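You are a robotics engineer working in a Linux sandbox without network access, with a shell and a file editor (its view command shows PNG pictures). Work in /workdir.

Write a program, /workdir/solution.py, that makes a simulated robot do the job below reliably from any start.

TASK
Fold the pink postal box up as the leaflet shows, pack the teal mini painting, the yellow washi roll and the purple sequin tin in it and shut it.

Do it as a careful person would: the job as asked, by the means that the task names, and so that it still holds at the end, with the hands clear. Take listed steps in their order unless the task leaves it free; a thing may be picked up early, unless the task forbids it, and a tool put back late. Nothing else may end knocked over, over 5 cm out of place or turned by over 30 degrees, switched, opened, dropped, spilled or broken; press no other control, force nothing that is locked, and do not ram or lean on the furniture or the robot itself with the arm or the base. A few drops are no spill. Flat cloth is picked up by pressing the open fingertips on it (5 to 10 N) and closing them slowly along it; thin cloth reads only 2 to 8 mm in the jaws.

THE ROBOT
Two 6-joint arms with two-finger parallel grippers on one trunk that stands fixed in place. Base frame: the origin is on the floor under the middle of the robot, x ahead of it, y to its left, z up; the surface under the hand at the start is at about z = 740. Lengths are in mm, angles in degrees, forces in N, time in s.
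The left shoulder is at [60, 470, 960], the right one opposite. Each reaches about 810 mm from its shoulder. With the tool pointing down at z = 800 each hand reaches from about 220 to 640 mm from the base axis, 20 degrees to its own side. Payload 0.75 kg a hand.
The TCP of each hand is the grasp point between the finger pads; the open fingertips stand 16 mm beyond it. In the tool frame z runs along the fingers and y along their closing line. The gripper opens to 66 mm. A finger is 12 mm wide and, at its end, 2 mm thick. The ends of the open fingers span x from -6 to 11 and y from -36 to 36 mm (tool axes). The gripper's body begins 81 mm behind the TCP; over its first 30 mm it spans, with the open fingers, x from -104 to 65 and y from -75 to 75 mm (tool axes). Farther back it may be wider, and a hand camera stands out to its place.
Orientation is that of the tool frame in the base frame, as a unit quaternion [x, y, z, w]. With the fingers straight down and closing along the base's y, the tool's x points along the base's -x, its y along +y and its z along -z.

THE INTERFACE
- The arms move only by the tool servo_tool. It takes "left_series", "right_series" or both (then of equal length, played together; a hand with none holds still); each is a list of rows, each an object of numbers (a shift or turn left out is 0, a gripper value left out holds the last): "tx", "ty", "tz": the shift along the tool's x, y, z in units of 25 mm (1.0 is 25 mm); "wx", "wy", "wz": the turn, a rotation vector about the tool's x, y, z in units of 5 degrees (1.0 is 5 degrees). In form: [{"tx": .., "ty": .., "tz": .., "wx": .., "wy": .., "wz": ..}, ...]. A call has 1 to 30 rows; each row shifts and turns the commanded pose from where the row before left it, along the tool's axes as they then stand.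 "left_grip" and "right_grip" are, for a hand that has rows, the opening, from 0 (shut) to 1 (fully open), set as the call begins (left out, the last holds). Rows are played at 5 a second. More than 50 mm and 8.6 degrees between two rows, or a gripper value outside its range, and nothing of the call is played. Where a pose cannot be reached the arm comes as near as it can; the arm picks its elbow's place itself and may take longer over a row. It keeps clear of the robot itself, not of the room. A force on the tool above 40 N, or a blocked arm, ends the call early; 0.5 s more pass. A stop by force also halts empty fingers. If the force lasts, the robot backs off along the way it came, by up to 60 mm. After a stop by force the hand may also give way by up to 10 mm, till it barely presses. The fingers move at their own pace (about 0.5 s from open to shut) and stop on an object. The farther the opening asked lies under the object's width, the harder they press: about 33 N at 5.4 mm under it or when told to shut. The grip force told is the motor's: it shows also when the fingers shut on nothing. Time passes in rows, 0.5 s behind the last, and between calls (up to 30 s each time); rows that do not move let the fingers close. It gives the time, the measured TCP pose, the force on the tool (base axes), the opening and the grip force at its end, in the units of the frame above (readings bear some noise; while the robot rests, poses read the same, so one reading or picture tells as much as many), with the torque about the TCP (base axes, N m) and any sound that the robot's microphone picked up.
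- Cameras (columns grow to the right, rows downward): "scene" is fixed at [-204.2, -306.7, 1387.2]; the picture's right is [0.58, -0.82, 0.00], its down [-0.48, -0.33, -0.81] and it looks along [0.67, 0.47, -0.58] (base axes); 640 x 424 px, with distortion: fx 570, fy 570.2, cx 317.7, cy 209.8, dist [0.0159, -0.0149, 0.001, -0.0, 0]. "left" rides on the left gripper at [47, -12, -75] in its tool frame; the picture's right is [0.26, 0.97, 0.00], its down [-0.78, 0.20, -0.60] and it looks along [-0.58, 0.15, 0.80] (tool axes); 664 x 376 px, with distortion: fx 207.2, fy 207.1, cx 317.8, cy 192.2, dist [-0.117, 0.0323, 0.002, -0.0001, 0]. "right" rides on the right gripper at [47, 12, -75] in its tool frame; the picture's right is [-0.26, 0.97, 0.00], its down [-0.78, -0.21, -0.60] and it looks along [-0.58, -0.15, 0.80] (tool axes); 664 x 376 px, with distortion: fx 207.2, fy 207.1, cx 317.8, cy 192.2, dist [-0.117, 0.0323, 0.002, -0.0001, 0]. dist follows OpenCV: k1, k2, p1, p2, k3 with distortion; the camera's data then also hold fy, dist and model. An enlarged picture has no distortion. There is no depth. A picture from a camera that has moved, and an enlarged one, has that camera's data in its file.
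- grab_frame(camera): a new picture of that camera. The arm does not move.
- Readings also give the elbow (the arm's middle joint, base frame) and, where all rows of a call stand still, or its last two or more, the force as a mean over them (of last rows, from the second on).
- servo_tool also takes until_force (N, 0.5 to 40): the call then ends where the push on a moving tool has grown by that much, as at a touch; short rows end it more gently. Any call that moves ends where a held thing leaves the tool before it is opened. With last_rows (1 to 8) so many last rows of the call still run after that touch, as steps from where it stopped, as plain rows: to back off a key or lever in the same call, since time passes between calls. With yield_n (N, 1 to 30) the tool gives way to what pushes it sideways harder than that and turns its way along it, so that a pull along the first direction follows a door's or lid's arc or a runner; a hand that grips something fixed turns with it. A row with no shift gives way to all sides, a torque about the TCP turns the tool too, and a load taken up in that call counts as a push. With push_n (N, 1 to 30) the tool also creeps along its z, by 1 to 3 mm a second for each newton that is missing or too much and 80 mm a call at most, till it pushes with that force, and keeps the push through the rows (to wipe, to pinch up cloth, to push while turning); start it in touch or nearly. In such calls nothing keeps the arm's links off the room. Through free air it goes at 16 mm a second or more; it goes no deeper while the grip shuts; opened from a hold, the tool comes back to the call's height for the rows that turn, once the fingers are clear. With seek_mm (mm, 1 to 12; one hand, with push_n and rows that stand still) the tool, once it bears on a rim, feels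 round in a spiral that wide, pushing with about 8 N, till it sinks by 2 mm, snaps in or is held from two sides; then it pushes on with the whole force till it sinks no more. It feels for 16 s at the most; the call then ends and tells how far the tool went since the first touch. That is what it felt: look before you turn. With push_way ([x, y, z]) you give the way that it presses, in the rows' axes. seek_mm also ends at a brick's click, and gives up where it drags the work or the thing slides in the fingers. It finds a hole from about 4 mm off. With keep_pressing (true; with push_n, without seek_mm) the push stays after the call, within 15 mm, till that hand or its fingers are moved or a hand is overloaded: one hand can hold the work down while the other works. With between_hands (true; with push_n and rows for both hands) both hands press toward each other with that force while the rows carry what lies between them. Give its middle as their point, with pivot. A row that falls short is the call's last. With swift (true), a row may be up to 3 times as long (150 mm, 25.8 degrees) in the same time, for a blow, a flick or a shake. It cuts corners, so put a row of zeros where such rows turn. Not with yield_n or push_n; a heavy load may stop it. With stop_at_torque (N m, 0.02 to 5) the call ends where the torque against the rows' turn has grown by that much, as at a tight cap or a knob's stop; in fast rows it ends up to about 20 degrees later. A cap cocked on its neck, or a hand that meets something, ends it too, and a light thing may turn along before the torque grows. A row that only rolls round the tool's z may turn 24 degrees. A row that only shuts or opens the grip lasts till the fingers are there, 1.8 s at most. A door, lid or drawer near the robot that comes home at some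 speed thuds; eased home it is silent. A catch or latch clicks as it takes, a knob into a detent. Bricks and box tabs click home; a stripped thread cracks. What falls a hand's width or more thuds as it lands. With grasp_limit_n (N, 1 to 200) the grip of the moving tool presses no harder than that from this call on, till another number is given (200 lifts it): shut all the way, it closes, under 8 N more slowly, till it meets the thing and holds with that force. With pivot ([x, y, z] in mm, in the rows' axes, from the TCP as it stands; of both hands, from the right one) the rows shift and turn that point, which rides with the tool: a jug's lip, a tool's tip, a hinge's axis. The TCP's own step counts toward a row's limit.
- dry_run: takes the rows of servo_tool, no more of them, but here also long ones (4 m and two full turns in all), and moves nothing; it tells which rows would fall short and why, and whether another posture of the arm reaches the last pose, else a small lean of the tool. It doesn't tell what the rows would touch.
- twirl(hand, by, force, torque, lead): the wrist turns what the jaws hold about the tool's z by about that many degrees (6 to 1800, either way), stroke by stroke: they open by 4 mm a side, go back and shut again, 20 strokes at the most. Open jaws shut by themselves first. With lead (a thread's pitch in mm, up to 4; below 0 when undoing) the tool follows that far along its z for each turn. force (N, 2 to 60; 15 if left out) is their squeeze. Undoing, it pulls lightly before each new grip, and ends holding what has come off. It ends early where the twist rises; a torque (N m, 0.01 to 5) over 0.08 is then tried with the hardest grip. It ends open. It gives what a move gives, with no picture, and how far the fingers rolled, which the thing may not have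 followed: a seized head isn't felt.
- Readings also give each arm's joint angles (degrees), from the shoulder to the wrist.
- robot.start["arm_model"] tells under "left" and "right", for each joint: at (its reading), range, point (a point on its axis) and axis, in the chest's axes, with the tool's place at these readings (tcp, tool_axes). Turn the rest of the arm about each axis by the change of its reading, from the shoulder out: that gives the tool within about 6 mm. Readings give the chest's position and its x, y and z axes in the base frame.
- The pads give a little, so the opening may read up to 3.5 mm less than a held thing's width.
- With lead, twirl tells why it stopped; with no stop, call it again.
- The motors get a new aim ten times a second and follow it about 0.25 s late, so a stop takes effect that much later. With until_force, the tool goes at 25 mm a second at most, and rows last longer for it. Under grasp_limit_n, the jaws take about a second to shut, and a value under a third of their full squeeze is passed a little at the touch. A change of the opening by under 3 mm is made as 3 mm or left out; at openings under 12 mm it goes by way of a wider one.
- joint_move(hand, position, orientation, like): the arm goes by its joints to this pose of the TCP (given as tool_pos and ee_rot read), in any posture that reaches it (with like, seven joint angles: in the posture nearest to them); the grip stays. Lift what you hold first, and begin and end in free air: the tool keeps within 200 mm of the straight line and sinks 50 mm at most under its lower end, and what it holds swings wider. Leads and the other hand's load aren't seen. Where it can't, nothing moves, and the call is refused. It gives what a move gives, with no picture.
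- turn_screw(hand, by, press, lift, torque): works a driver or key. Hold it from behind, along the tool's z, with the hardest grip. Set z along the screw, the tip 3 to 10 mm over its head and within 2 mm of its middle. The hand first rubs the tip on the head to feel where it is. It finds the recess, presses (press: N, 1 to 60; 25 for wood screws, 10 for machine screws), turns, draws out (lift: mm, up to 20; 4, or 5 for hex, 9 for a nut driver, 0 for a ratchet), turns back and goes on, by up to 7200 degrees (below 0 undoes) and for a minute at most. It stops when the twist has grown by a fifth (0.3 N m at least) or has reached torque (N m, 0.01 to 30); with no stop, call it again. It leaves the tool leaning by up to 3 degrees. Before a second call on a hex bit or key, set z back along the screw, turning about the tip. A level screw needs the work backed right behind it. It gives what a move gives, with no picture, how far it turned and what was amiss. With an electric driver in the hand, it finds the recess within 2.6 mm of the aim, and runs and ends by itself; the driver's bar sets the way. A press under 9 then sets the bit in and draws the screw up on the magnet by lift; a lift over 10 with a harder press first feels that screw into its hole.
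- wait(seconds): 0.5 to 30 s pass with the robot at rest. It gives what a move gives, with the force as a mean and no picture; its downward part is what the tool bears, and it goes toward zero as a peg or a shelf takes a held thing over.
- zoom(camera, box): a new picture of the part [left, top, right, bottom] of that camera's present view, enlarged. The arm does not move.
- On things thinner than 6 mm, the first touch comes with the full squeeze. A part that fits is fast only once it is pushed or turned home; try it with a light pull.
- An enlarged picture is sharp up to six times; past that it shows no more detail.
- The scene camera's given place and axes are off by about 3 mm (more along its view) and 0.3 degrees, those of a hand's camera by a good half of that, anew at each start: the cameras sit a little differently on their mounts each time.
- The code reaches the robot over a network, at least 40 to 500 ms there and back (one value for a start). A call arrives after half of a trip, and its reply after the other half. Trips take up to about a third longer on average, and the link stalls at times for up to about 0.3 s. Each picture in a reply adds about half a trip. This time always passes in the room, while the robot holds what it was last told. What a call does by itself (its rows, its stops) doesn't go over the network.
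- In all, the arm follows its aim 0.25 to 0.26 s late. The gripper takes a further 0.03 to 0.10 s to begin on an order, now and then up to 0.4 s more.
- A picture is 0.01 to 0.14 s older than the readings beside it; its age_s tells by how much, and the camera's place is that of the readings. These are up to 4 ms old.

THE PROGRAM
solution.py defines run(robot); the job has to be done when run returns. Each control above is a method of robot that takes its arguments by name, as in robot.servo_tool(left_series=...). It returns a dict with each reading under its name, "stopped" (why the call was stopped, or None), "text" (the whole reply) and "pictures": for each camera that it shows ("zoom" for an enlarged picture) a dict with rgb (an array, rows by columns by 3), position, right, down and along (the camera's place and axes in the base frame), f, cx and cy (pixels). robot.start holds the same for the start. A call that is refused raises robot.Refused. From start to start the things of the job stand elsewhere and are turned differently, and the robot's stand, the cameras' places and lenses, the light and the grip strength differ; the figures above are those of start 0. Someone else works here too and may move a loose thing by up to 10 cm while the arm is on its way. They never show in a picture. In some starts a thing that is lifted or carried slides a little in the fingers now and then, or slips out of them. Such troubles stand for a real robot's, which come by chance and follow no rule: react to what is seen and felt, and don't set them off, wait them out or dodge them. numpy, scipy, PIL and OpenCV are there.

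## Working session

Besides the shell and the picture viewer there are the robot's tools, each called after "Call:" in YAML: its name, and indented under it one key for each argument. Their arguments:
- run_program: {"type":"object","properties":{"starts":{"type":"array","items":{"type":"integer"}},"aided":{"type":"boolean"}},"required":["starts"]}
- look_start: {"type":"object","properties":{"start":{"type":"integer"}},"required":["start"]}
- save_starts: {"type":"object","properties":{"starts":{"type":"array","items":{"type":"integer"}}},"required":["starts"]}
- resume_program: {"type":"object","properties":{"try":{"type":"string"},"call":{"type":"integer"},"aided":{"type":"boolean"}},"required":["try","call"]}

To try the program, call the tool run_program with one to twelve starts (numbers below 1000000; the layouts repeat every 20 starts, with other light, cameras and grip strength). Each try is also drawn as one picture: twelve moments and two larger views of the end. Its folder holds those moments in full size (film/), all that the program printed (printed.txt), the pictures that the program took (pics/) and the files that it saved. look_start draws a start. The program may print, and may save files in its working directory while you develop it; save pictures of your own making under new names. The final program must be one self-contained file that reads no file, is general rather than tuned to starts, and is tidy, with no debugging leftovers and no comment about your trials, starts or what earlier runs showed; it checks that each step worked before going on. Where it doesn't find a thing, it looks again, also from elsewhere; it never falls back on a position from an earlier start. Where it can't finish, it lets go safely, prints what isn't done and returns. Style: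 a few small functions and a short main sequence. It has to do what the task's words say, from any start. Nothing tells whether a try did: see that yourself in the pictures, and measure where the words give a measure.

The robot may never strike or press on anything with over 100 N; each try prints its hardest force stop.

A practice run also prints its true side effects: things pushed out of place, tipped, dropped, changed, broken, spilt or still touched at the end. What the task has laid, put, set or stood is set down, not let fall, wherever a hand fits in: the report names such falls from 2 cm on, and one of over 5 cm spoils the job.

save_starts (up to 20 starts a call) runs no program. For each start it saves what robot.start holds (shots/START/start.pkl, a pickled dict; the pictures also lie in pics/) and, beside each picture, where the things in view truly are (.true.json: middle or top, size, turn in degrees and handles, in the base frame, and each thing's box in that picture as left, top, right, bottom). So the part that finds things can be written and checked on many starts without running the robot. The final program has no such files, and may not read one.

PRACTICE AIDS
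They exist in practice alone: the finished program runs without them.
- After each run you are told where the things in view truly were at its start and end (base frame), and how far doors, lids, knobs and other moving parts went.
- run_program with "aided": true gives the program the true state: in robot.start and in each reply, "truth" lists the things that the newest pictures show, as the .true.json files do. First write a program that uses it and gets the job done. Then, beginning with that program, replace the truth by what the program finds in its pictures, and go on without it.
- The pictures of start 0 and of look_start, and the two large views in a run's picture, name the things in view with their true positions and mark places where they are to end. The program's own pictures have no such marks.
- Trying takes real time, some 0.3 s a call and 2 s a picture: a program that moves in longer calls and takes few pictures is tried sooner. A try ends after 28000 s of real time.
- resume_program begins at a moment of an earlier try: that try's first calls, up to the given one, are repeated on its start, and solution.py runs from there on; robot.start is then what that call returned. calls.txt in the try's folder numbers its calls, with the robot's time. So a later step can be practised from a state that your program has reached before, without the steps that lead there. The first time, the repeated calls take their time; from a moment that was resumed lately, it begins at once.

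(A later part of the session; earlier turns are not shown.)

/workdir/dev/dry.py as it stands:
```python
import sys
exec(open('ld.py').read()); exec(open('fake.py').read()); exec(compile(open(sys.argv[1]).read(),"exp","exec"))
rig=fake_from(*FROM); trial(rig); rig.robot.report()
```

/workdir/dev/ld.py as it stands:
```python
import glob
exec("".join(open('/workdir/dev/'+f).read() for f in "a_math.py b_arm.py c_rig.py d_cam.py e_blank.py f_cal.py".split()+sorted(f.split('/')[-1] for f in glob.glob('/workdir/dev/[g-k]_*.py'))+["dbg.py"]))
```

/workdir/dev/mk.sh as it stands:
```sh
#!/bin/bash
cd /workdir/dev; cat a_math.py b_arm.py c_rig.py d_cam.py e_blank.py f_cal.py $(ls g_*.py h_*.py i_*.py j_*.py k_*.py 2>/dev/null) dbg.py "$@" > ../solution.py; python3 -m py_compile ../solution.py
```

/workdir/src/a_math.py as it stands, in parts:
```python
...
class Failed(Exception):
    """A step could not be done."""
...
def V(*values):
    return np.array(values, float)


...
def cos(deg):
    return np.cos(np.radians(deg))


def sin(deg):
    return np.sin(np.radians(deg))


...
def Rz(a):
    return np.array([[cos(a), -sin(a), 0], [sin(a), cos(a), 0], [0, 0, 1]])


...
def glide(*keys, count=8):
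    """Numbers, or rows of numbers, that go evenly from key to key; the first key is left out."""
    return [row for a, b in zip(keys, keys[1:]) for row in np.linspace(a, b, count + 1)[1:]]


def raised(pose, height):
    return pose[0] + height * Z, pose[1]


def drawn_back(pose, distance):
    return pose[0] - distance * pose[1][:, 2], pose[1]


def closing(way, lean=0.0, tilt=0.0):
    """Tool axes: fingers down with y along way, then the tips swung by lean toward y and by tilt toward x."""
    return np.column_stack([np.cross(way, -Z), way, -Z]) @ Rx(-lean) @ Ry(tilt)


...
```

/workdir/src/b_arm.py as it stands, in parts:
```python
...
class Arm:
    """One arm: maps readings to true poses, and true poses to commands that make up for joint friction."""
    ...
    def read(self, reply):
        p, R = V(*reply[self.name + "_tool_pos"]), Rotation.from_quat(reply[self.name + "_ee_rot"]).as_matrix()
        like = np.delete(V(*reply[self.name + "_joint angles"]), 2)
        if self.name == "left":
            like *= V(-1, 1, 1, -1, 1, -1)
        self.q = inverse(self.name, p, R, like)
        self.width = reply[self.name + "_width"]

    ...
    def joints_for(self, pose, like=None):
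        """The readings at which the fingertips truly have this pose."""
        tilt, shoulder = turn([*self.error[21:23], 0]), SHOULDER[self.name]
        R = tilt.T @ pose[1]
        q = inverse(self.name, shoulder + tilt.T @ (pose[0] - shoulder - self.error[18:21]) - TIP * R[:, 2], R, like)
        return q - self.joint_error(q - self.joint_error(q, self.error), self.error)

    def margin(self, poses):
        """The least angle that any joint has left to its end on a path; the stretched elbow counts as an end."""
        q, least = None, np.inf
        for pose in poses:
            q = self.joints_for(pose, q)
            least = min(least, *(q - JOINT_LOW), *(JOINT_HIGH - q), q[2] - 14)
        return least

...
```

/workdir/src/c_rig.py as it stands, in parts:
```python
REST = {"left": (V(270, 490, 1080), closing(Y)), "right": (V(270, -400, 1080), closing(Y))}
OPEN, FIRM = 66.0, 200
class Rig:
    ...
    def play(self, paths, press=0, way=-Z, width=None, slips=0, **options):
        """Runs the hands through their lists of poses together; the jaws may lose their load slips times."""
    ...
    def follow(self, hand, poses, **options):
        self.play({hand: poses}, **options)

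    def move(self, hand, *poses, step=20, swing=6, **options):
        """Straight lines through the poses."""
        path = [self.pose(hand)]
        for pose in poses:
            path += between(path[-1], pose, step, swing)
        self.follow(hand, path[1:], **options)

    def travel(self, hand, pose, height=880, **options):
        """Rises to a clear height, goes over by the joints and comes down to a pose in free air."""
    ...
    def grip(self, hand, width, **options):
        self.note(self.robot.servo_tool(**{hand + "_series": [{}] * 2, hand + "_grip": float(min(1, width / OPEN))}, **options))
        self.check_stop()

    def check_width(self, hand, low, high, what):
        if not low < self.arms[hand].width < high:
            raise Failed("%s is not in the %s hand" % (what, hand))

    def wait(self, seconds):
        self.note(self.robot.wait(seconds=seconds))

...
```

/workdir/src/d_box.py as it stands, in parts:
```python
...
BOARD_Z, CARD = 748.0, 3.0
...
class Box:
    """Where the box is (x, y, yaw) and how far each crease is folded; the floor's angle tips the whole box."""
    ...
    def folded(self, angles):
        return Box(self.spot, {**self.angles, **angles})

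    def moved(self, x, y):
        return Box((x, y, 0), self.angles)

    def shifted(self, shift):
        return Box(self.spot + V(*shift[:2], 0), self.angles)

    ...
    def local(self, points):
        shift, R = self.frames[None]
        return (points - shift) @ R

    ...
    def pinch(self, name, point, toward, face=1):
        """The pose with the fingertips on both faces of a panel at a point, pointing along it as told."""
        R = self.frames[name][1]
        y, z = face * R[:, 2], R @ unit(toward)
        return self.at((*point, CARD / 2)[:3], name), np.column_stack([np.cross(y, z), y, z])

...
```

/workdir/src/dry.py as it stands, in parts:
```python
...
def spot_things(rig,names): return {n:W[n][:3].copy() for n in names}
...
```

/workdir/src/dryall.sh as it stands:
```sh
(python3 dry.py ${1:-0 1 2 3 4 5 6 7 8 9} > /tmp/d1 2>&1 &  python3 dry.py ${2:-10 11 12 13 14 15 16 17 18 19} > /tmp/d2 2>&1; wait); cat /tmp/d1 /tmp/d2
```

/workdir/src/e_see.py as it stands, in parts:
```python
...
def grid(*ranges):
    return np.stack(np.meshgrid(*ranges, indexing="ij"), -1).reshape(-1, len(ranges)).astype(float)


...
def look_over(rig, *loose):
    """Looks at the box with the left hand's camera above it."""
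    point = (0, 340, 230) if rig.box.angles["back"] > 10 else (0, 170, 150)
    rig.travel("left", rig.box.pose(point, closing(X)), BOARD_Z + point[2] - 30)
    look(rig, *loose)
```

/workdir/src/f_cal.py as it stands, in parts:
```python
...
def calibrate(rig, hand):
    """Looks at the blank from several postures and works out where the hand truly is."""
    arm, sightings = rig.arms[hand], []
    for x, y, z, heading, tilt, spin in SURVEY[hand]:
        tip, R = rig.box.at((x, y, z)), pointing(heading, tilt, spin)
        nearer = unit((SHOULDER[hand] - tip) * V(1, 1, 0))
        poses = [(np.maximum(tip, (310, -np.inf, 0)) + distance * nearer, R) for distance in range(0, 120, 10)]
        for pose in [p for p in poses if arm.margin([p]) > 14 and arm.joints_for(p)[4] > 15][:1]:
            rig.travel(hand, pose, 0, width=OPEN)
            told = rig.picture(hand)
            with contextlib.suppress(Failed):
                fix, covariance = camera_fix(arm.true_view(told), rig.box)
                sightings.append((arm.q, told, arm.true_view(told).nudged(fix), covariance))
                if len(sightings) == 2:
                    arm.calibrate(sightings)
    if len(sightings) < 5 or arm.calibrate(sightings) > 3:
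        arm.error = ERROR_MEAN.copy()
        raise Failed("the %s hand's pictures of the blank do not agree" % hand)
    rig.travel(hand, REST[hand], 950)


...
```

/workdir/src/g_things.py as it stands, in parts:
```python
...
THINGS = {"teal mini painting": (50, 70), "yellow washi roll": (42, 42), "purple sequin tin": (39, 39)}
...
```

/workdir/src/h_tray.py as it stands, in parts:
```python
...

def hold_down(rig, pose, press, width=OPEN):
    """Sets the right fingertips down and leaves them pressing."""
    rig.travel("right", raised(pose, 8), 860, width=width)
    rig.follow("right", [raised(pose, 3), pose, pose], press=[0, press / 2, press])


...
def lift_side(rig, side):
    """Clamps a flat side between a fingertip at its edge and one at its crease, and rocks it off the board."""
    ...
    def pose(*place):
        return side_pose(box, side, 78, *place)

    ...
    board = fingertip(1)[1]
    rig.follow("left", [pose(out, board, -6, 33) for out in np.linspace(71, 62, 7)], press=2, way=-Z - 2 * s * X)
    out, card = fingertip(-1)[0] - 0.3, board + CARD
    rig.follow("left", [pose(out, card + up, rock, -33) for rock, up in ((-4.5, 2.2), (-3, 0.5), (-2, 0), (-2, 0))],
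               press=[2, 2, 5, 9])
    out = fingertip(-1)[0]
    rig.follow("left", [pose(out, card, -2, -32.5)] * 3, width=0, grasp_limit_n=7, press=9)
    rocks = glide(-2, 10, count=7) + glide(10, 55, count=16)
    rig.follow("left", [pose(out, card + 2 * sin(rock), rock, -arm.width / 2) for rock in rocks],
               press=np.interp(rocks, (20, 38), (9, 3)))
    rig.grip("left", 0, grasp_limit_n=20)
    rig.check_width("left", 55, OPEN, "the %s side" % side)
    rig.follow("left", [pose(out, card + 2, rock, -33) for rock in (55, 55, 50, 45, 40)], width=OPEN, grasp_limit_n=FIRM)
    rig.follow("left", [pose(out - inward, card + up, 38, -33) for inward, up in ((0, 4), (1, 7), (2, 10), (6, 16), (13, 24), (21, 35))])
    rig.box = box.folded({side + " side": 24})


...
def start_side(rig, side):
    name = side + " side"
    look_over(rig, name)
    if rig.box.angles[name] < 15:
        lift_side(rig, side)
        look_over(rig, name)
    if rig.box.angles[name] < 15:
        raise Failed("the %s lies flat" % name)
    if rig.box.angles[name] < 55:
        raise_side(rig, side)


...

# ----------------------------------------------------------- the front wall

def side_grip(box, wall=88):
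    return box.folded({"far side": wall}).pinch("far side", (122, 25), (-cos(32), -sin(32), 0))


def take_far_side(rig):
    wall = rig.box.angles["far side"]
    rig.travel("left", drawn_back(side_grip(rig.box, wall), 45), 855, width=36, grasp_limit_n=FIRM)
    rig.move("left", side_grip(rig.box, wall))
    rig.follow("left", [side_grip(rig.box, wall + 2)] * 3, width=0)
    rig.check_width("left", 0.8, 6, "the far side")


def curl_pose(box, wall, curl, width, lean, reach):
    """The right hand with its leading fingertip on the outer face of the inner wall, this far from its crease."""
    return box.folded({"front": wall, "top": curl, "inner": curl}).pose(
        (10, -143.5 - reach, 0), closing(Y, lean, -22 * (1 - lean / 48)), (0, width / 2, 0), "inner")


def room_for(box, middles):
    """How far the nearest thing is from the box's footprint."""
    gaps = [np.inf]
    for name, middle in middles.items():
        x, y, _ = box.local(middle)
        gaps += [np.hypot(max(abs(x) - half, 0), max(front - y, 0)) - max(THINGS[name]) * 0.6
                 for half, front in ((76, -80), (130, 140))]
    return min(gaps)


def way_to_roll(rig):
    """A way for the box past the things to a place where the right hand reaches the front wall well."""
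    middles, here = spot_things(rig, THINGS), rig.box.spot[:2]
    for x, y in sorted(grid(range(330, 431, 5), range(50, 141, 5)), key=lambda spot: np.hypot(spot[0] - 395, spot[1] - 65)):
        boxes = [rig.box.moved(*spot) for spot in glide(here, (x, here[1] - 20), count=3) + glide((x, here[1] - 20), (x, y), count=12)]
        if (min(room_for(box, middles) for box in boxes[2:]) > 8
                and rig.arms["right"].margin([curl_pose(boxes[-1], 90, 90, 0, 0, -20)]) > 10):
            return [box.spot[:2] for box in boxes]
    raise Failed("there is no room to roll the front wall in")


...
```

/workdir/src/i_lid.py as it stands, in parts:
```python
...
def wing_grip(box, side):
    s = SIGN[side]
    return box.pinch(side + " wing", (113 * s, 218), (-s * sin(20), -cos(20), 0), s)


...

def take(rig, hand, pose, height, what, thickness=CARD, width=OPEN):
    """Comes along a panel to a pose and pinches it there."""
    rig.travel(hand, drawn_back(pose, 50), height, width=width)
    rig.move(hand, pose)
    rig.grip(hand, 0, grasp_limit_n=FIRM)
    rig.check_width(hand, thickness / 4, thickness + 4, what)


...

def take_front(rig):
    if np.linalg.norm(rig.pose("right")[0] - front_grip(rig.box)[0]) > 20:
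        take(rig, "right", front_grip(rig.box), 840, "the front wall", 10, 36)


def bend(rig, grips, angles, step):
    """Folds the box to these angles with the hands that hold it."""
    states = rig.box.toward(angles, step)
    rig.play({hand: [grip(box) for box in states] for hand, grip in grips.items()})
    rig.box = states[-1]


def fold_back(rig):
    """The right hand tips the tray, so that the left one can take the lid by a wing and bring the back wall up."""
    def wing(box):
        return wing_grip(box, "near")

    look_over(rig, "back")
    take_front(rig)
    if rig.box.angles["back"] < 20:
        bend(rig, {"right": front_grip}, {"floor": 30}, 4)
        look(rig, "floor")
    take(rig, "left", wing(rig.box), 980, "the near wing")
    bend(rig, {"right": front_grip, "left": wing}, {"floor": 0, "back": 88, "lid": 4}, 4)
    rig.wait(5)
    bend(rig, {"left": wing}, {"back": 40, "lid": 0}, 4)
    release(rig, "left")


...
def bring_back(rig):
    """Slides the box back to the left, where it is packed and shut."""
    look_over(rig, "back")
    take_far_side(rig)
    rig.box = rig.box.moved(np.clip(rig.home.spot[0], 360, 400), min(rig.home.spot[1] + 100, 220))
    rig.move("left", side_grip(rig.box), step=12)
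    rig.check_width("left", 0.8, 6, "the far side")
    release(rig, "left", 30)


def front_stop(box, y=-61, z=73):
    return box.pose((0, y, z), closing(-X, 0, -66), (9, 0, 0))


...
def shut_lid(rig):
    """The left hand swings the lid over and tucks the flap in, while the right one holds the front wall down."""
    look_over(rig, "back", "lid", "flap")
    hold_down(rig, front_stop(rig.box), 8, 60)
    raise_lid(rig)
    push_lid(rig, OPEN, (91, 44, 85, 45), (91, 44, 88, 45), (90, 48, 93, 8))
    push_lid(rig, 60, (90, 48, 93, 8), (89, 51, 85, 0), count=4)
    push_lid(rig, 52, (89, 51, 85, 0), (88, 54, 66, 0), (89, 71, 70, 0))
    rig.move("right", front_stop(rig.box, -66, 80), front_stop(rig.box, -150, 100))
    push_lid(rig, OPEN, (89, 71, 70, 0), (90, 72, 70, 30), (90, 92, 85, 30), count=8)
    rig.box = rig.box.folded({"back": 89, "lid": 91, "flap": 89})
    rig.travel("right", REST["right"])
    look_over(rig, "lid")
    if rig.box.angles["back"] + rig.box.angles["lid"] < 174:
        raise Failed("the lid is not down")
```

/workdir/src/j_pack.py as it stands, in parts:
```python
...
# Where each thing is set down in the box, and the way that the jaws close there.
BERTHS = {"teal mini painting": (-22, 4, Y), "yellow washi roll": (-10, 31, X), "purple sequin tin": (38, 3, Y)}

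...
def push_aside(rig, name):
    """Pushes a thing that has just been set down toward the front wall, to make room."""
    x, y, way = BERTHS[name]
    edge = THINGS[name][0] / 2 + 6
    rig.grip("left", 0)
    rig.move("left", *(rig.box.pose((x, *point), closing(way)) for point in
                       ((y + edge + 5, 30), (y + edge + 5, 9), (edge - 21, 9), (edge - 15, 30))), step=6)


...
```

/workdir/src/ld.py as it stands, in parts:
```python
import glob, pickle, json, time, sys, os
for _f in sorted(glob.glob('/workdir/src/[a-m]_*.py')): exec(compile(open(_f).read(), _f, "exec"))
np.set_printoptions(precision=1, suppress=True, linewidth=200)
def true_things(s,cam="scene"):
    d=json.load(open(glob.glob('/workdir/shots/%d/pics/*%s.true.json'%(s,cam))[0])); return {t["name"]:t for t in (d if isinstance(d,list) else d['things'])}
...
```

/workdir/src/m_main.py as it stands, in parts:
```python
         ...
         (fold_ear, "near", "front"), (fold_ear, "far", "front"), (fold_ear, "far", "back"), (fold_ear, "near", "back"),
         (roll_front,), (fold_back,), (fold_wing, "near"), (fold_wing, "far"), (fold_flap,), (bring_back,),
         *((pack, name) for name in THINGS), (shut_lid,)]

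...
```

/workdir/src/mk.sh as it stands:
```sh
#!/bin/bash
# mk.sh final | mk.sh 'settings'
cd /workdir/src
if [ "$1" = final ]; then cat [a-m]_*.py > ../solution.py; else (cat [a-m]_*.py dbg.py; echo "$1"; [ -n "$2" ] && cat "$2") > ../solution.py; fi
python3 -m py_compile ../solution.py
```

```bash
cd /workdir/src; python3 - <<'EOF'
import re
s=open('h_tray.py').read()
s=s.replace('''    rig.follow("left", [pose(out, card + 2 * sin(rock), rock, -arm.width / 2) for rock in rocks],
               press=np.interp(rocks, (20, 38), (9, 3)))
    rig.grip("left", 0, grasp_limit_n=20)
    rig.check_width("left", 55, OPEN, "the %s side" % side)
''','''    with contextlib.suppress(Failed):
        rig.follow("left", [pose(out, card + 2 * sin(rock), rock, -arm.width / 2) for rock in rocks],
                   press=np.interp(rocks, (20, 38), (9, 3)))
        rig.grip("left", 0, grasp_limit_n=20)
''')
s=s.replace('''    look_over(rig, name)
    if rig.box.angles[name] < 15:
        lift_side(rig, side)
        look_over(rig, name)
    if rig.box.angles[name] < 15:
        raise Failed("the %s lies flat" % name)
''','''    look_over(rig, name)
    for _ in range(3):
        if rig.box.angles[name] < 15:
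            lift_side(rig, side)
            look_over(rig, name)
    check_fold(rig, name, 15)
''')
s=s.replace('''def hold_down(rig''','''def check_fold(rig, name, least):
    if rig.box.angles[name] < least:
        raise Failed("the %s does not stay up" % name)


def take(rig, hand, pose, height, what, thickness=CARD, width=OPEN):
    """Comes along a panel to a pose and pinches it there."""
    rig.travel(hand, drawn_back(pose, 50), height, width=width, grasp_limit_n=FIRM)
    rig.move(hand, pose)
    rig.grip(hand, 0)
    rig.check_width(hand, thickness / 4, thickness + 4, what)


def release(rig, hand, width=16):
    rig.grip(hand, width)
    rig.move(hand, drawn_back(rig.pose(hand), 55))


def hold_down(rig''')
i=s.index("# ----------------------------------------------------------- the front wall")
s=s[:i]+'''# ----------------------------------------------------------- the front wall

FRONT = ("front", "top", "inner")


def side_grip(box, wall=88):
    return box.folded({"far side": wall}).pinch("far side", (123, 28), (-cos(32), -sin(32), 0))


def take_far_side(rig):
    take(rig, "left", side_grip(rig.box, rig.box.angles["far side"]), 855, "the far side", width=32)


def release_far_side(rig):
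    rig.follow("left", [raised(side_grip(rig.box), 2)])
    rig.grip("left", 20)
    rig.move("left", raised(side_grip(rig.box), 12), raised(drawn_back(side_grip(rig.box), 45), 12), step=12)


def slide_box(rig, *spots):
    """Takes the box by its far side and slides it through these places."""
    take_far_side(rig)
    rig.move("left", *(side_grip(rig.box.moved(*spot)) for spot in spots), step=12)
    rig.box = rig.box.moved(*spots[-1])
    rig.check_width("left", 0.8, 6, "the far side")
    release_far_side(rig)


def lift_front(rig):
    """The left hand tips the box up, so that the right one gets a finger under the front wall and swings it upright."""
    def under(wall, reach=55):
        curl = min(wall / 5, 12)
        return box.folded({"front": wall, "top": curl, "inner": curl}).pose(
            (15, -143.5 - reach, 0), Rz(-wall / 5) @ closing(Y, 55 + wall / 5), (0, -22, 0), "inner")

    box = rig.box
    take_far_side(rig)
    rig.travel("right", raised(under(0, 110), 60), 830, width=44)
    rig.move("left", raised(side_grip(box), 55))
    rig.move("right", raised(under(0, 100), 22), raised(under(0), 22))
    steps = np.linspace(0, 1, 11)
    rig.play({"left": [raised(side_grip(box), 55 * (1 - s)) for s in steps],
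              "right": [raised(under(45 * s), 28 * (1 - s)) for s in steps]})
    rig.follow("left", [side_grip(box)] * 2, press=6)
    rig.follow("right", [under(wall) for wall in glide(45, 90, count=10)])
    rig.wait(3)
    rig.follow("right", [under(*key) for key in glide((90, 55), (40, 55), (35, 115), count=6)])
    release_far_side(rig)
    rig.travel("right", REST["right"])
    rig.box = box.folded({"front": 48})


def raise_front(rig):
    rig.travel("right", REST["right"])
    look_over(rig, *FRONT)
    if rig.box.angles["front"] < 30:
        lift_front(rig)
        look_over(rig, *FRONT)
    check_fold(rig, "front", 30)


def curl_pose(box, wall, curl, width, lean, reach):
    """The right hand with its leading fingertip on the outer face of the inner wall, this far from its crease."""
    return box.folded({"front": wall, "top": curl, "inner": curl}).pose(
        (10, -143.5 - reach, 0), closing(Y, lean, -22 * (1 - lean / 48)), (0, width / 2, 0), "inner")


def room_for(box, middles):
    """How far the nearest thing is from the box's footprint."""
    gaps = [np.inf]
    for name, middle in middles.items():
        x, y, _ = box.local(middle)
        gaps += [np.hypot(max(abs(x) - half, 0), max(front - y, 0)) - max(THINGS[name]) * 0.6
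                 for half, front in ((76, -80), (130, 140))]
    return min(gaps)


def way_to_roll(rig):
    """A way for the box past the things to a place where the right hand reaches the front wall well."""
    middles, here = spot_things(rig, THINGS), rig.box.spot[:2]
    for x, y in sorted(grid(range(330, 431, 5), range(50, 151, 5)), key=lambda spot: np.hypot(spot[0] - 395, spot[1] - 65)):
        corner = x, max(y, here[1] - 20)
        boxes = [rig.box.moved(*spot) for spot in np.linspace(corner, (x, y), 12)]
        if (min(room_for(box, middles) for box in boxes) > 8
                and rig.arms["right"].margin([curl_pose(boxes[-1], 90, 90, 0, 0, -20)]) > 10):
            return corner, (x, y)
    raise Failed("there is no room to roll the front wall in")


def bring_forward(rig):
    look_over(rig, *FRONT)
    slide_box(rig, *way_to_roll(rig))


def curl_front(rig):
    """Pushes the raised front wall upright and its inner half over and down, between the right hand's jaws."""
    def jaws(curl):
        return min(OPEN, 7 + 94 * cos(curl) + 3 * sin(curl))

    def pushing(wall, curl):
        return curl_pose(box, wall, curl, OPEN, 48 - (curl - 10) / 6, 57 - (curl - 10) / 4)

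    def closing_in(curl):
        wall = 87 + (curl - 52) * 3 / 38
        return curl_pose(box, wall, curl, jaws(curl), 180 - wall - curl, 47)

    box = rig.box
    wall, curl = box.angles["front"] - 10, np.clip((box.angles["top"] + box.angles["inner"]) / 2, 0, 52)
    rig.travel("right", drawn_back(pushing(wall, curl), 60), width=OPEN, grasp_limit_n=FIRM)
    rig.move("right", pushing(wall, curl), step=12)
    keys = glide((wall, curl), (86, max(curl, 10)), count=12) + glide((87, max(curl, 10)), (87, 52), count=16)
    rig.follow("right", [pushing(*key) for key in keys], slips=3)
    for first, last in ((52, 60), (60, 68), (68, 76), (76, 83), (83, 90)):
        rig.follow("right", [closing_in(curl) for curl in glide(first, last, count=3)], width=max(jaws(last), 20), slips=4)


def press_front(rig, y):
    """Presses on the doubled wall's top, harder and harder, till both tabs have clicked."""
    top = rig.box.pose((5, y, 73), closing(Y, 0, -22))
    rig.move("right", raised(top, 25), raised(top, 4), step=7, width=0)
    with contextlib.suppress(Failed):
        for force in range(10, 31, 4):
            if rig.heard.count("click") < 2:
                rig.follow("right", [top] * 3, press=[force - 4, force - 2, force])
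    rig.move("right", raised(top, 40))


def latch_front(rig):
    """Squeezes the doubled wall, so that its tabs ride to their slots, and pushes it down till they click."""
    def low(reach):
        return curl_pose(rig.box, 90, 90, 10, 0, reach)

    rig.heard = ""
    rig.follow("right", [low(reach) for reach in (47, 47, 53, 59, 61)], width=32, slips=3)
    rig.follow("right", [low(reach) for reach in (58, 56, 54, 53, 52, 52)], width=0, slips=3)
    if rig.arms["right"].width > 10:
        rig.follow("right", [low(reach) for reach in glide(52, 46)], slips=3)
    rig.check_width("right", 5, 13, "the doubled front wall")
    rig.follow("right", [low(reach) for reach in glide(52, 52, 63, count=5)], width=0, grasp_limit_n=10, press=np.arange(10), slips=3)
    y = rig.box.local(rig.pose("right")[0])[1] + 1
    rig.follow("right", [low(58)] * 2, width=24, grasp_limit_n=FIRM)
    rig.move("right", drawn_back(low(58), 95))
    if rig.heard.count("click") < 2:
        press_front(rig, y)


def roll_front(rig):
    look_over(rig, *FRONT)
    if rig.box.angles["front"] < 82 or "click" not in rig.heard:
        take_far_side(rig)
        rig.follow("left", [side_grip(rig.box)] * 2, press=6)
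        rig.box = rig.box.shifted(rig.pose("left")[0] - side_grip(rig.box)[0])
        if rig.box.angles["front"] < 82:
            curl_front(rig)
        else:
            rig.travel("right", curl_pose(rig.box, 90, 90, 10, 0, 47), width=36)
        latch_front(rig)
        release_far_side(rig)
        rig.travel("right", REST["right"])
        rig.box = rig.box.folded({"front": 90, "top": 80, "inner": 99, "near side": 89, "far side": 89,
                                  "near front ear": 90, "far front ear": 90})
        look_over(rig, "front")
    check_fold(rig, "front", 82)
    if "click" not in rig.heard:
        raise Failed("the front wall's tabs did not click")
'''
open('h_tray.py','w').write(s)

s=open('i_lid.py').read()
a=s.index("def take(rig"); b=s.index("def take_front")
s=s[:a]+s[b:]
s=s.replace('''def fold_back(rig):''','''def tuck_ears(rig):
    """Nudges both back ears inward, so that the back wall does not catch on them."""
    def behind(y, z=46):
        return rig.box.pose((0, y, z), closing(X, 0, -28), (-6, 0, 0))

    rig.travel("left", behind(95, 70), 900, width=50)
    rig.move("left", behind(85), behind(55), behind(80), behind(100, 90), step=8)


def fold_back(rig):''')
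s=s.replace('''    if rig.box.angles["back"] < 20:
        bend(rig, {"right": front_grip}, {"floor": 30}, 4)
''','''    if rig.box.angles["back"] < 20:
        tuck_ears(rig)
        rig.travel("left", rig.box.pose((0, 190, 160), closing(X)))
        bend(rig, {"right": front_grip}, {"floor": 30}, 4)
''')
a=s.index("    take_far_side(rig)\n    rig.box = rig.box.moved(np.clip(rig.home.spot[0], 360"); b=s.index("def front_stop")
s=s[:a]+'''    slide_box(rig, (np.clip(rig.home.spot[0], 360, 400), min(rig.home.spot[1] + 100, 220)))


'''+s[b:]
open('i_lid.py','w').write(s)

s=open('j_pack.py').read()
s=s.replace('''    rig.move("left", *(rig.box.pose((x, *point), closing(way)) for point in
                       ((y + edge + 5, 30), (y + edge + 5, 9), (edge - 21, 9), (edge - 15, 30))), step=6)''','''    keys = (y + edge + 5, 30, 14), (y + edge + 5, 9, 14), (edge - 23, 9, 4), (edge - 17, 30, 4)
    rig.move("left", *(rig.box.pose((x, *point), closing(way, lean)) for *point, lean in keys), step=6)''')
s=s.replace('"yellow washi roll": (-10, 31, X)','"yellow washi roll": (-10, 29, X)')
open('j_pack.py','w').write(s)

s=open('m_main.py').read()
s=s.replace('''         (roll_front,), (fold_back,), (fold_wing, "near"), (fold_wing, "far"), (fold_flap,), (bring_back,),
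         *((pack''','''         (raise_front,), (bring_forward,), (roll_front,), (fold_back,), (fold_wing, "near"), (fold_wing, "far"),
         (fold_flap,), (bring_back,), *((pack''')
open('m_main.py','w').write(s)
s=open('i_lid.py').read()
s=s.replace('''    hold_down(rig, front_stop(rig.box), 8, 60)
''','''    hold_down(rig, front_stop(rig.box), 8, 60)
    if rig.box.angles["back"] + rig.box.angles["lid"] < 40:
        tuck_ears(rig)
''')
open('i_lid.py','w').write(s)
EOF
sed -i 's/r\[-1\]/V(*r[-1])/' dry.py; bash dryall.sh "0 2 5" "10 18 19" | cut -c1-420
```

```text
0 [420. 243.   0.] ears [400. 243.] roll [420.  65.] Rt t0/0>285,60 Lt t0/0>378,224 Ly t0/0>390,249 Rp t0/0>285,-20 Lp t0/0>438,223
     fold_back:54 left jump -7; fold_wing:67 left j6 -6 | t 931
2 [464. 196.   0.] ears [426. 240.] roll [395.  65.] Rt t12/-11>329,0 Lt t0/0>378,224 Ly t36/2>329,0 Ly t0/0>390,249 Rp t0/0>329,-20 Lp t0/0>438,223
     fold_back:54 left jump -16; fold_wing:68 left deck -3 | t 965
5 [455. 266.  -1.] ears [417. 266.] roll [370. 125.] Rt t0/0>320,60 Lt t0/0>378,224 Ly t0/0>390,249 Rp t0/0>320,-20 Lp t0/0>438,223
     lift_front:197 right j2 -3; fold_back:54 left jump -2; fold_wing:68 left deck -8; fold_wing:69 left deck -14; carry:78 right j2 -2; carry:80 right j2 -3; carry:82 right j2 -2 | t 930
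10 [358. 238.   2.] ears [400. 240.] roll [395. 110.] Rt t0/0>320,0 Lt t0/0>338,224 Ry t0/0>280,-20 Ly t0/0>350,249 Rp t0/0>280,-20 Lp t0/0>398,223
     fold_back:54 left jump -1; fold_wing:68 left deck -3; fold_wing:67 left leaflet -5 | t 966
18 [453. 237.   1.] ears [415. 240.] roll [395.  80.] Rt t0/0>318,40 Lt t0/0>378,224 Ry t12/1>318,40 Ly t0/0>390,249 Rp t0/0>318,-20 Lp t0/0>438,223
     fold_back:54 left jump -11; fold_wing:68 left deck -3 | t 948
19 [370. 293.   0.] ears [400. 270.] roll [370.  75.] Rt t4/-4>320,0 Lt t0/0>348,224 Ly t16/0>320,20 Ly t0/0>360,249 Lp t0/0>408,223
     lift_front:197 right j2 -1; fold_back:54 left jump -21; fold_wing:68 left deck -8; fold_wing:69 left deck -14 | t 931
```

```bash
cd /workdir/src; sed -n 197p h_tray.py; sed -n 54p i_lid.py; cat > t1.py <<'EOF'
exec(open('ld.py').read())
arm=Arm("right"); arm.error*=0
for spot in ((417,266),(400,270),(426,240)):
  box=Box((*spot,0))
  for lean in (45,50,55,60):
    for yaw in (0,-10,-20):
        p=raised(box.pose((15,-143.5-55,0),Rz(yaw)@closing(Y,lean),(0,-22,0),"inner"),22)
        print(spot,lean,yaw,arm.joints_for(p)[1:5],end=" | ")
    print()
arm=Arm("left"); arm.error*=0
for spot in ((395,65),(370,75),(370,125),(420,65)):
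    box=Box((*spot,0),{"floor":30})
    a=arm.joints_for(box.pose((0,190,160),closing(X))); g=wing_grip(box,"near")
    print(spot,a,arm.joints_for(drawn_back(g,50)),arm.joints_for(g),drawn_back(g,50)[0], arm.joints_for((V(*drawn_back(g,50)[0][:2],980),g[1])))
EOF
python3 t1.py
```

```text
    rig.follow("right", [under(wall) for wall in glide(45, 90, count=10)])
    bend(rig, {"left": wing}, {"back": 40, "lid": 0}, 4)
(417, 266) 45 0 [55.8 62.2 51.7 37.8] | (417, 266) 45 -10 [52.9 68.2 51.2 27.7] | (417, 266) 45 -20 [51.1 72.1 44.8 18.6] | 
(417, 266) 50 0 [55.2 66.3 63.9 36.3] | (417, 266) 50 -10 [52.2 72.6 68.8 25.6] | (417, 266) 50 -20 [50.3 76.6 72.4 15.2] | 
(417, 266) 55 0 [55.1 69.6 76.2 36.5] | (417, 266) 55 -10 [52.  76.1 87.  26.1] | (417, 266) 55 -20 [ 50.1  80.4 103.4  16.3] | 
(417, 266) 60 0 [55.6 72.1 87.5 38.4] | (417, 266) 60 -10 [ 52.4  79.  102.5  29. ] | (417, 266) 60 -20 [ 50.4  83.5 124.6  21. ] | 
(400, 270) 45 0 [54.1 65.8 53.2 35.6] | (400, 270) 45 -10 [51.4 71.3 52.8 25.6] | (400, 270) 45 -20 [49.8 74.7 45.6 16.6] | 
(400, 270) 50 0 [53.5 69.8 66.3 34.3] | (400, 270) 50 -10 [50.8 75.5 71.9 23.7] | (400, 270) 50 -20 [49.1 79.2 77.1 13.4] | 
(400, 270) 55 0 [53.5 72.9 79.3 34.8] | (400, 270) 55 -10 [50.7 79.  91.3 24.7] | (400, 270) 55 -20 [ 49.   82.9 110.5  15.4] | 
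(400, 270) 60 0 [54.  75.4 90.9 37.1] | (400, 270) 60 -10 [ 51.2  81.8 107.   28.1] | (400, 270) 60 -20 [ 49.4  85.8 130.8  20.8] | 
(426, 240) 45 0 [53.3 67.4 54.9 38.1] | (426, 240) 45 -10 [50.5 73.3 56.3 28. ] | (426, 240) 45 -20 [48.6 77.2 53.5 18.5] | 
(426, 240) 50 0 [52.9 71.  66.7 37.3] | (426, 240) 50 -10 [50.  77.2 73.3 26.8] | (426, 240) 50 -20 [48.  81.4 81.  16.7] | 
(426, 240) 55 0 [53.1 73.9 78.2 38.2] | (426, 240) 55 -10 [50.1 80.4 89.8 28.2] | (426, 240) 55 -20 [ 48.   84.9 107.2  19. ] | 
(426, 240) 60 0 [53.7 76.1 88.5 40.5] | (426, 240) 60 -10 [ 50.6  83.  103.4  31.6] | (426, 240) 60 -20 [ 48.6  87.7 124.5  24. ] | 
(395, 65) [-32.7  12.1 100.8   0.   67.1  57.3] [ -3.9 -18.6 164.  -94.3  52.3  61.2] [ -18.5   -5.9  160.8 -116.3   47.7   75.6] [264.9 285.6 915.2] [ -3.9 -35.  157.  -76.5  54.2  32. ]
(370, 75) [-33.5   7.6 107.1   0.   65.2  56.5] [  0.6 -25.2 168.4 -89.   54.8  58.5] [ -17.8  -10.4  165.9 -116.    48.2   76.1] [239.9 295.6 915.2] [  0.6 -42.7 160.5 -72.3  59.1  28.4]
(370, 125) [-26.6   3.3 112.8   0.   63.8  63.4] [ 25.7 -22.  166.4 -70.6  69.1  62.7] [  4.8 -11.5 166.9 -93.6  57.3  73.1] [239.9 345.6 915.2] [ 25.7 -39.  158.9 -64.   78.7  39.2]
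(420, 65) [-30.8  15.8  95.4   0.   68.8  59.2] [ -3.3 -13.3 159.5 -94.4  52.7  62.2] [ -16.    -2.4  156.1 -112.7   48.3   73.7] [289.9 285.6 915.2] [ -3.3 -28.4 153.2 -78.2  54.1  35.5]
```

```bash
cd /workdir/src; cat > t1.py <<'EOF'
exec(open('ld.py').read())
arm=Arm("right"); arm.error*=0
for spot in ((417,266),(392,240)):
  box=Box((*spot,0))
  for yaw0,dy,l0,dl,r1 in ((0,5,55,5,55),(5,5,53,5,45),(8,5,53,6,40)):
    for wall in (0,45,70,88):
        curl=min(wall/5,12)
        p=box.folded({"front": wall, "top": curl, "inner": curl}).pose((15,-143.5-55+(55-r1)*wall/88,0),Rz(-yaw0-wall/dy)@closing(Y,l0+wall/dl),(0,-22,0),"inner")
        print(arm.joints_for(p)[1:5],end=" ")
    print()
EOF
python3 t1.py
```

```text
[57.9 68.6 78.7 36.1] [49.8 68.2 86.7 27.7] [55.7 54.8 84.6 19.9] [64.2 39.9 74.8 14.3] 
[56.2 71.  78.6 30.4] [49.2 68.9 84.6 21.3] [55.2 55.9 79.4 13.7] [63.2 42.5 62.5  8.5] 
[55.4 72.9 81.7 27.3] [49.  68.7 79.6 17.7] [55.3 54.9 60.4 11. ] [63.5 40.8 24.6  8.9] 
[52.2 81.4 88.4 35.4] [43.3 81.1 99.3 27.8] [ 47.8  70.4 106.4  20.1] [ 54.2  60.1 115.7  14.5] 
[50.6 83.5 90.4 29.7] [ 42.8  81.7 101.3  21.3] [ 47.6  71.2 111.5  13.8] [ 53.7  61.6 130.5   8.8] 
[49.9 85.  94.9 27. ] [ 42.6  81.6 100.4  17.2] [ 47.6  70.3 104.4   9.1] [ 53.7  60.4 122.4   3.4] 
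```

```bash
cd /workdir/src; python3 - <<'EOF'
s=open('h_tray.py').read()
a=s.index("def lift_front"); b=s.index("def raise_front")
s=s[:a]+'''def under_front(box, wall, reach=55):
    """The right hand with its lower fingertip on the outer face of the inner wall, this far from its crease."""
    curl = min(wall / 5, 12)
    return box.folded({"front": wall, "top": curl, "inner": curl}).pose(
        (15, -143.5 - reach, 0), Rz(-wall / 5) @ closing(Y, 55 + wall / 5), (0, -22, 0), "inner")


def lift_front(rig):
    """The left hand tips the box up, so that the right one gets a finger under the front wall and swings it upright."""
    take_far_side(rig)
    rig.travel("right", raised(under_front(rig.box, 0, 110), 60), 830, width=44)
    rig.move("left", raised(side_grip(rig.box), 55))
    rig.move("right", *(raised(under_front(rig.box, 0, reach), 22) for reach in (100, 55)))
    steps = [(s, rig.box.shifted(s * min(0, 235 - rig.box.spot[1]) * Y)) for s in np.linspace(0, 1, 11)]
    rig.play({"left": [raised(side_grip(box), 55 * (1 - s)) for s, box in steps],
              "right": [raised(under_front(box, 45 * s), 28 * (1 - s)) for s, box in steps]})
    rig.box = steps[-1][1].folded({"front": 48})
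    rig.follow("left", [side_grip(rig.box)] * 2, press=6)
    rig.follow("right", [under_front(rig.box, wall) for wall in glide(45, 88, count=10)])
    rig.wait(3)
    rig.follow("right", [under_front(rig.box, *key) for key in glide((88, 55), (40, 55), (35, 115), count=6)])
    release_far_side(rig)
    rig.travel("right", REST["right"])


'''+s[b:]
open('h_tray.py','w').write(s)
EOF
bash dryall.sh "5" "19" | cut -c1-420; ./mk.sh 'TRIES=3'
```

```text
5 [455. 266.  -1.] ears [417. 235.] roll [370. 125.] Rt t0/0>320,60 Lt t0/0>378,224 Ly t0/0>390,249 Rp t0/0>320,-20 Lp t0/0>438,223
     fold_back:54 left jump -2; fold_wing:68 left deck -8; fold_wing:69 left deck -14; carry:78 right j2 -2; carry:80 right j2 -3; carry:82 right j2 -2 | t 929
19 [370. 293.   0.] ears [400. 235.] roll [370.  75.] Rt t4/-4>320,0 Lt t0/0>348,224 Ly t16/0>320,20 Ly t0/0>360,249 Lp t0/0>408,223
     fold_back:54 left jump -21; fold_wing:68 left deck -8; fold_wing:69 left deck -14 | t 930
```

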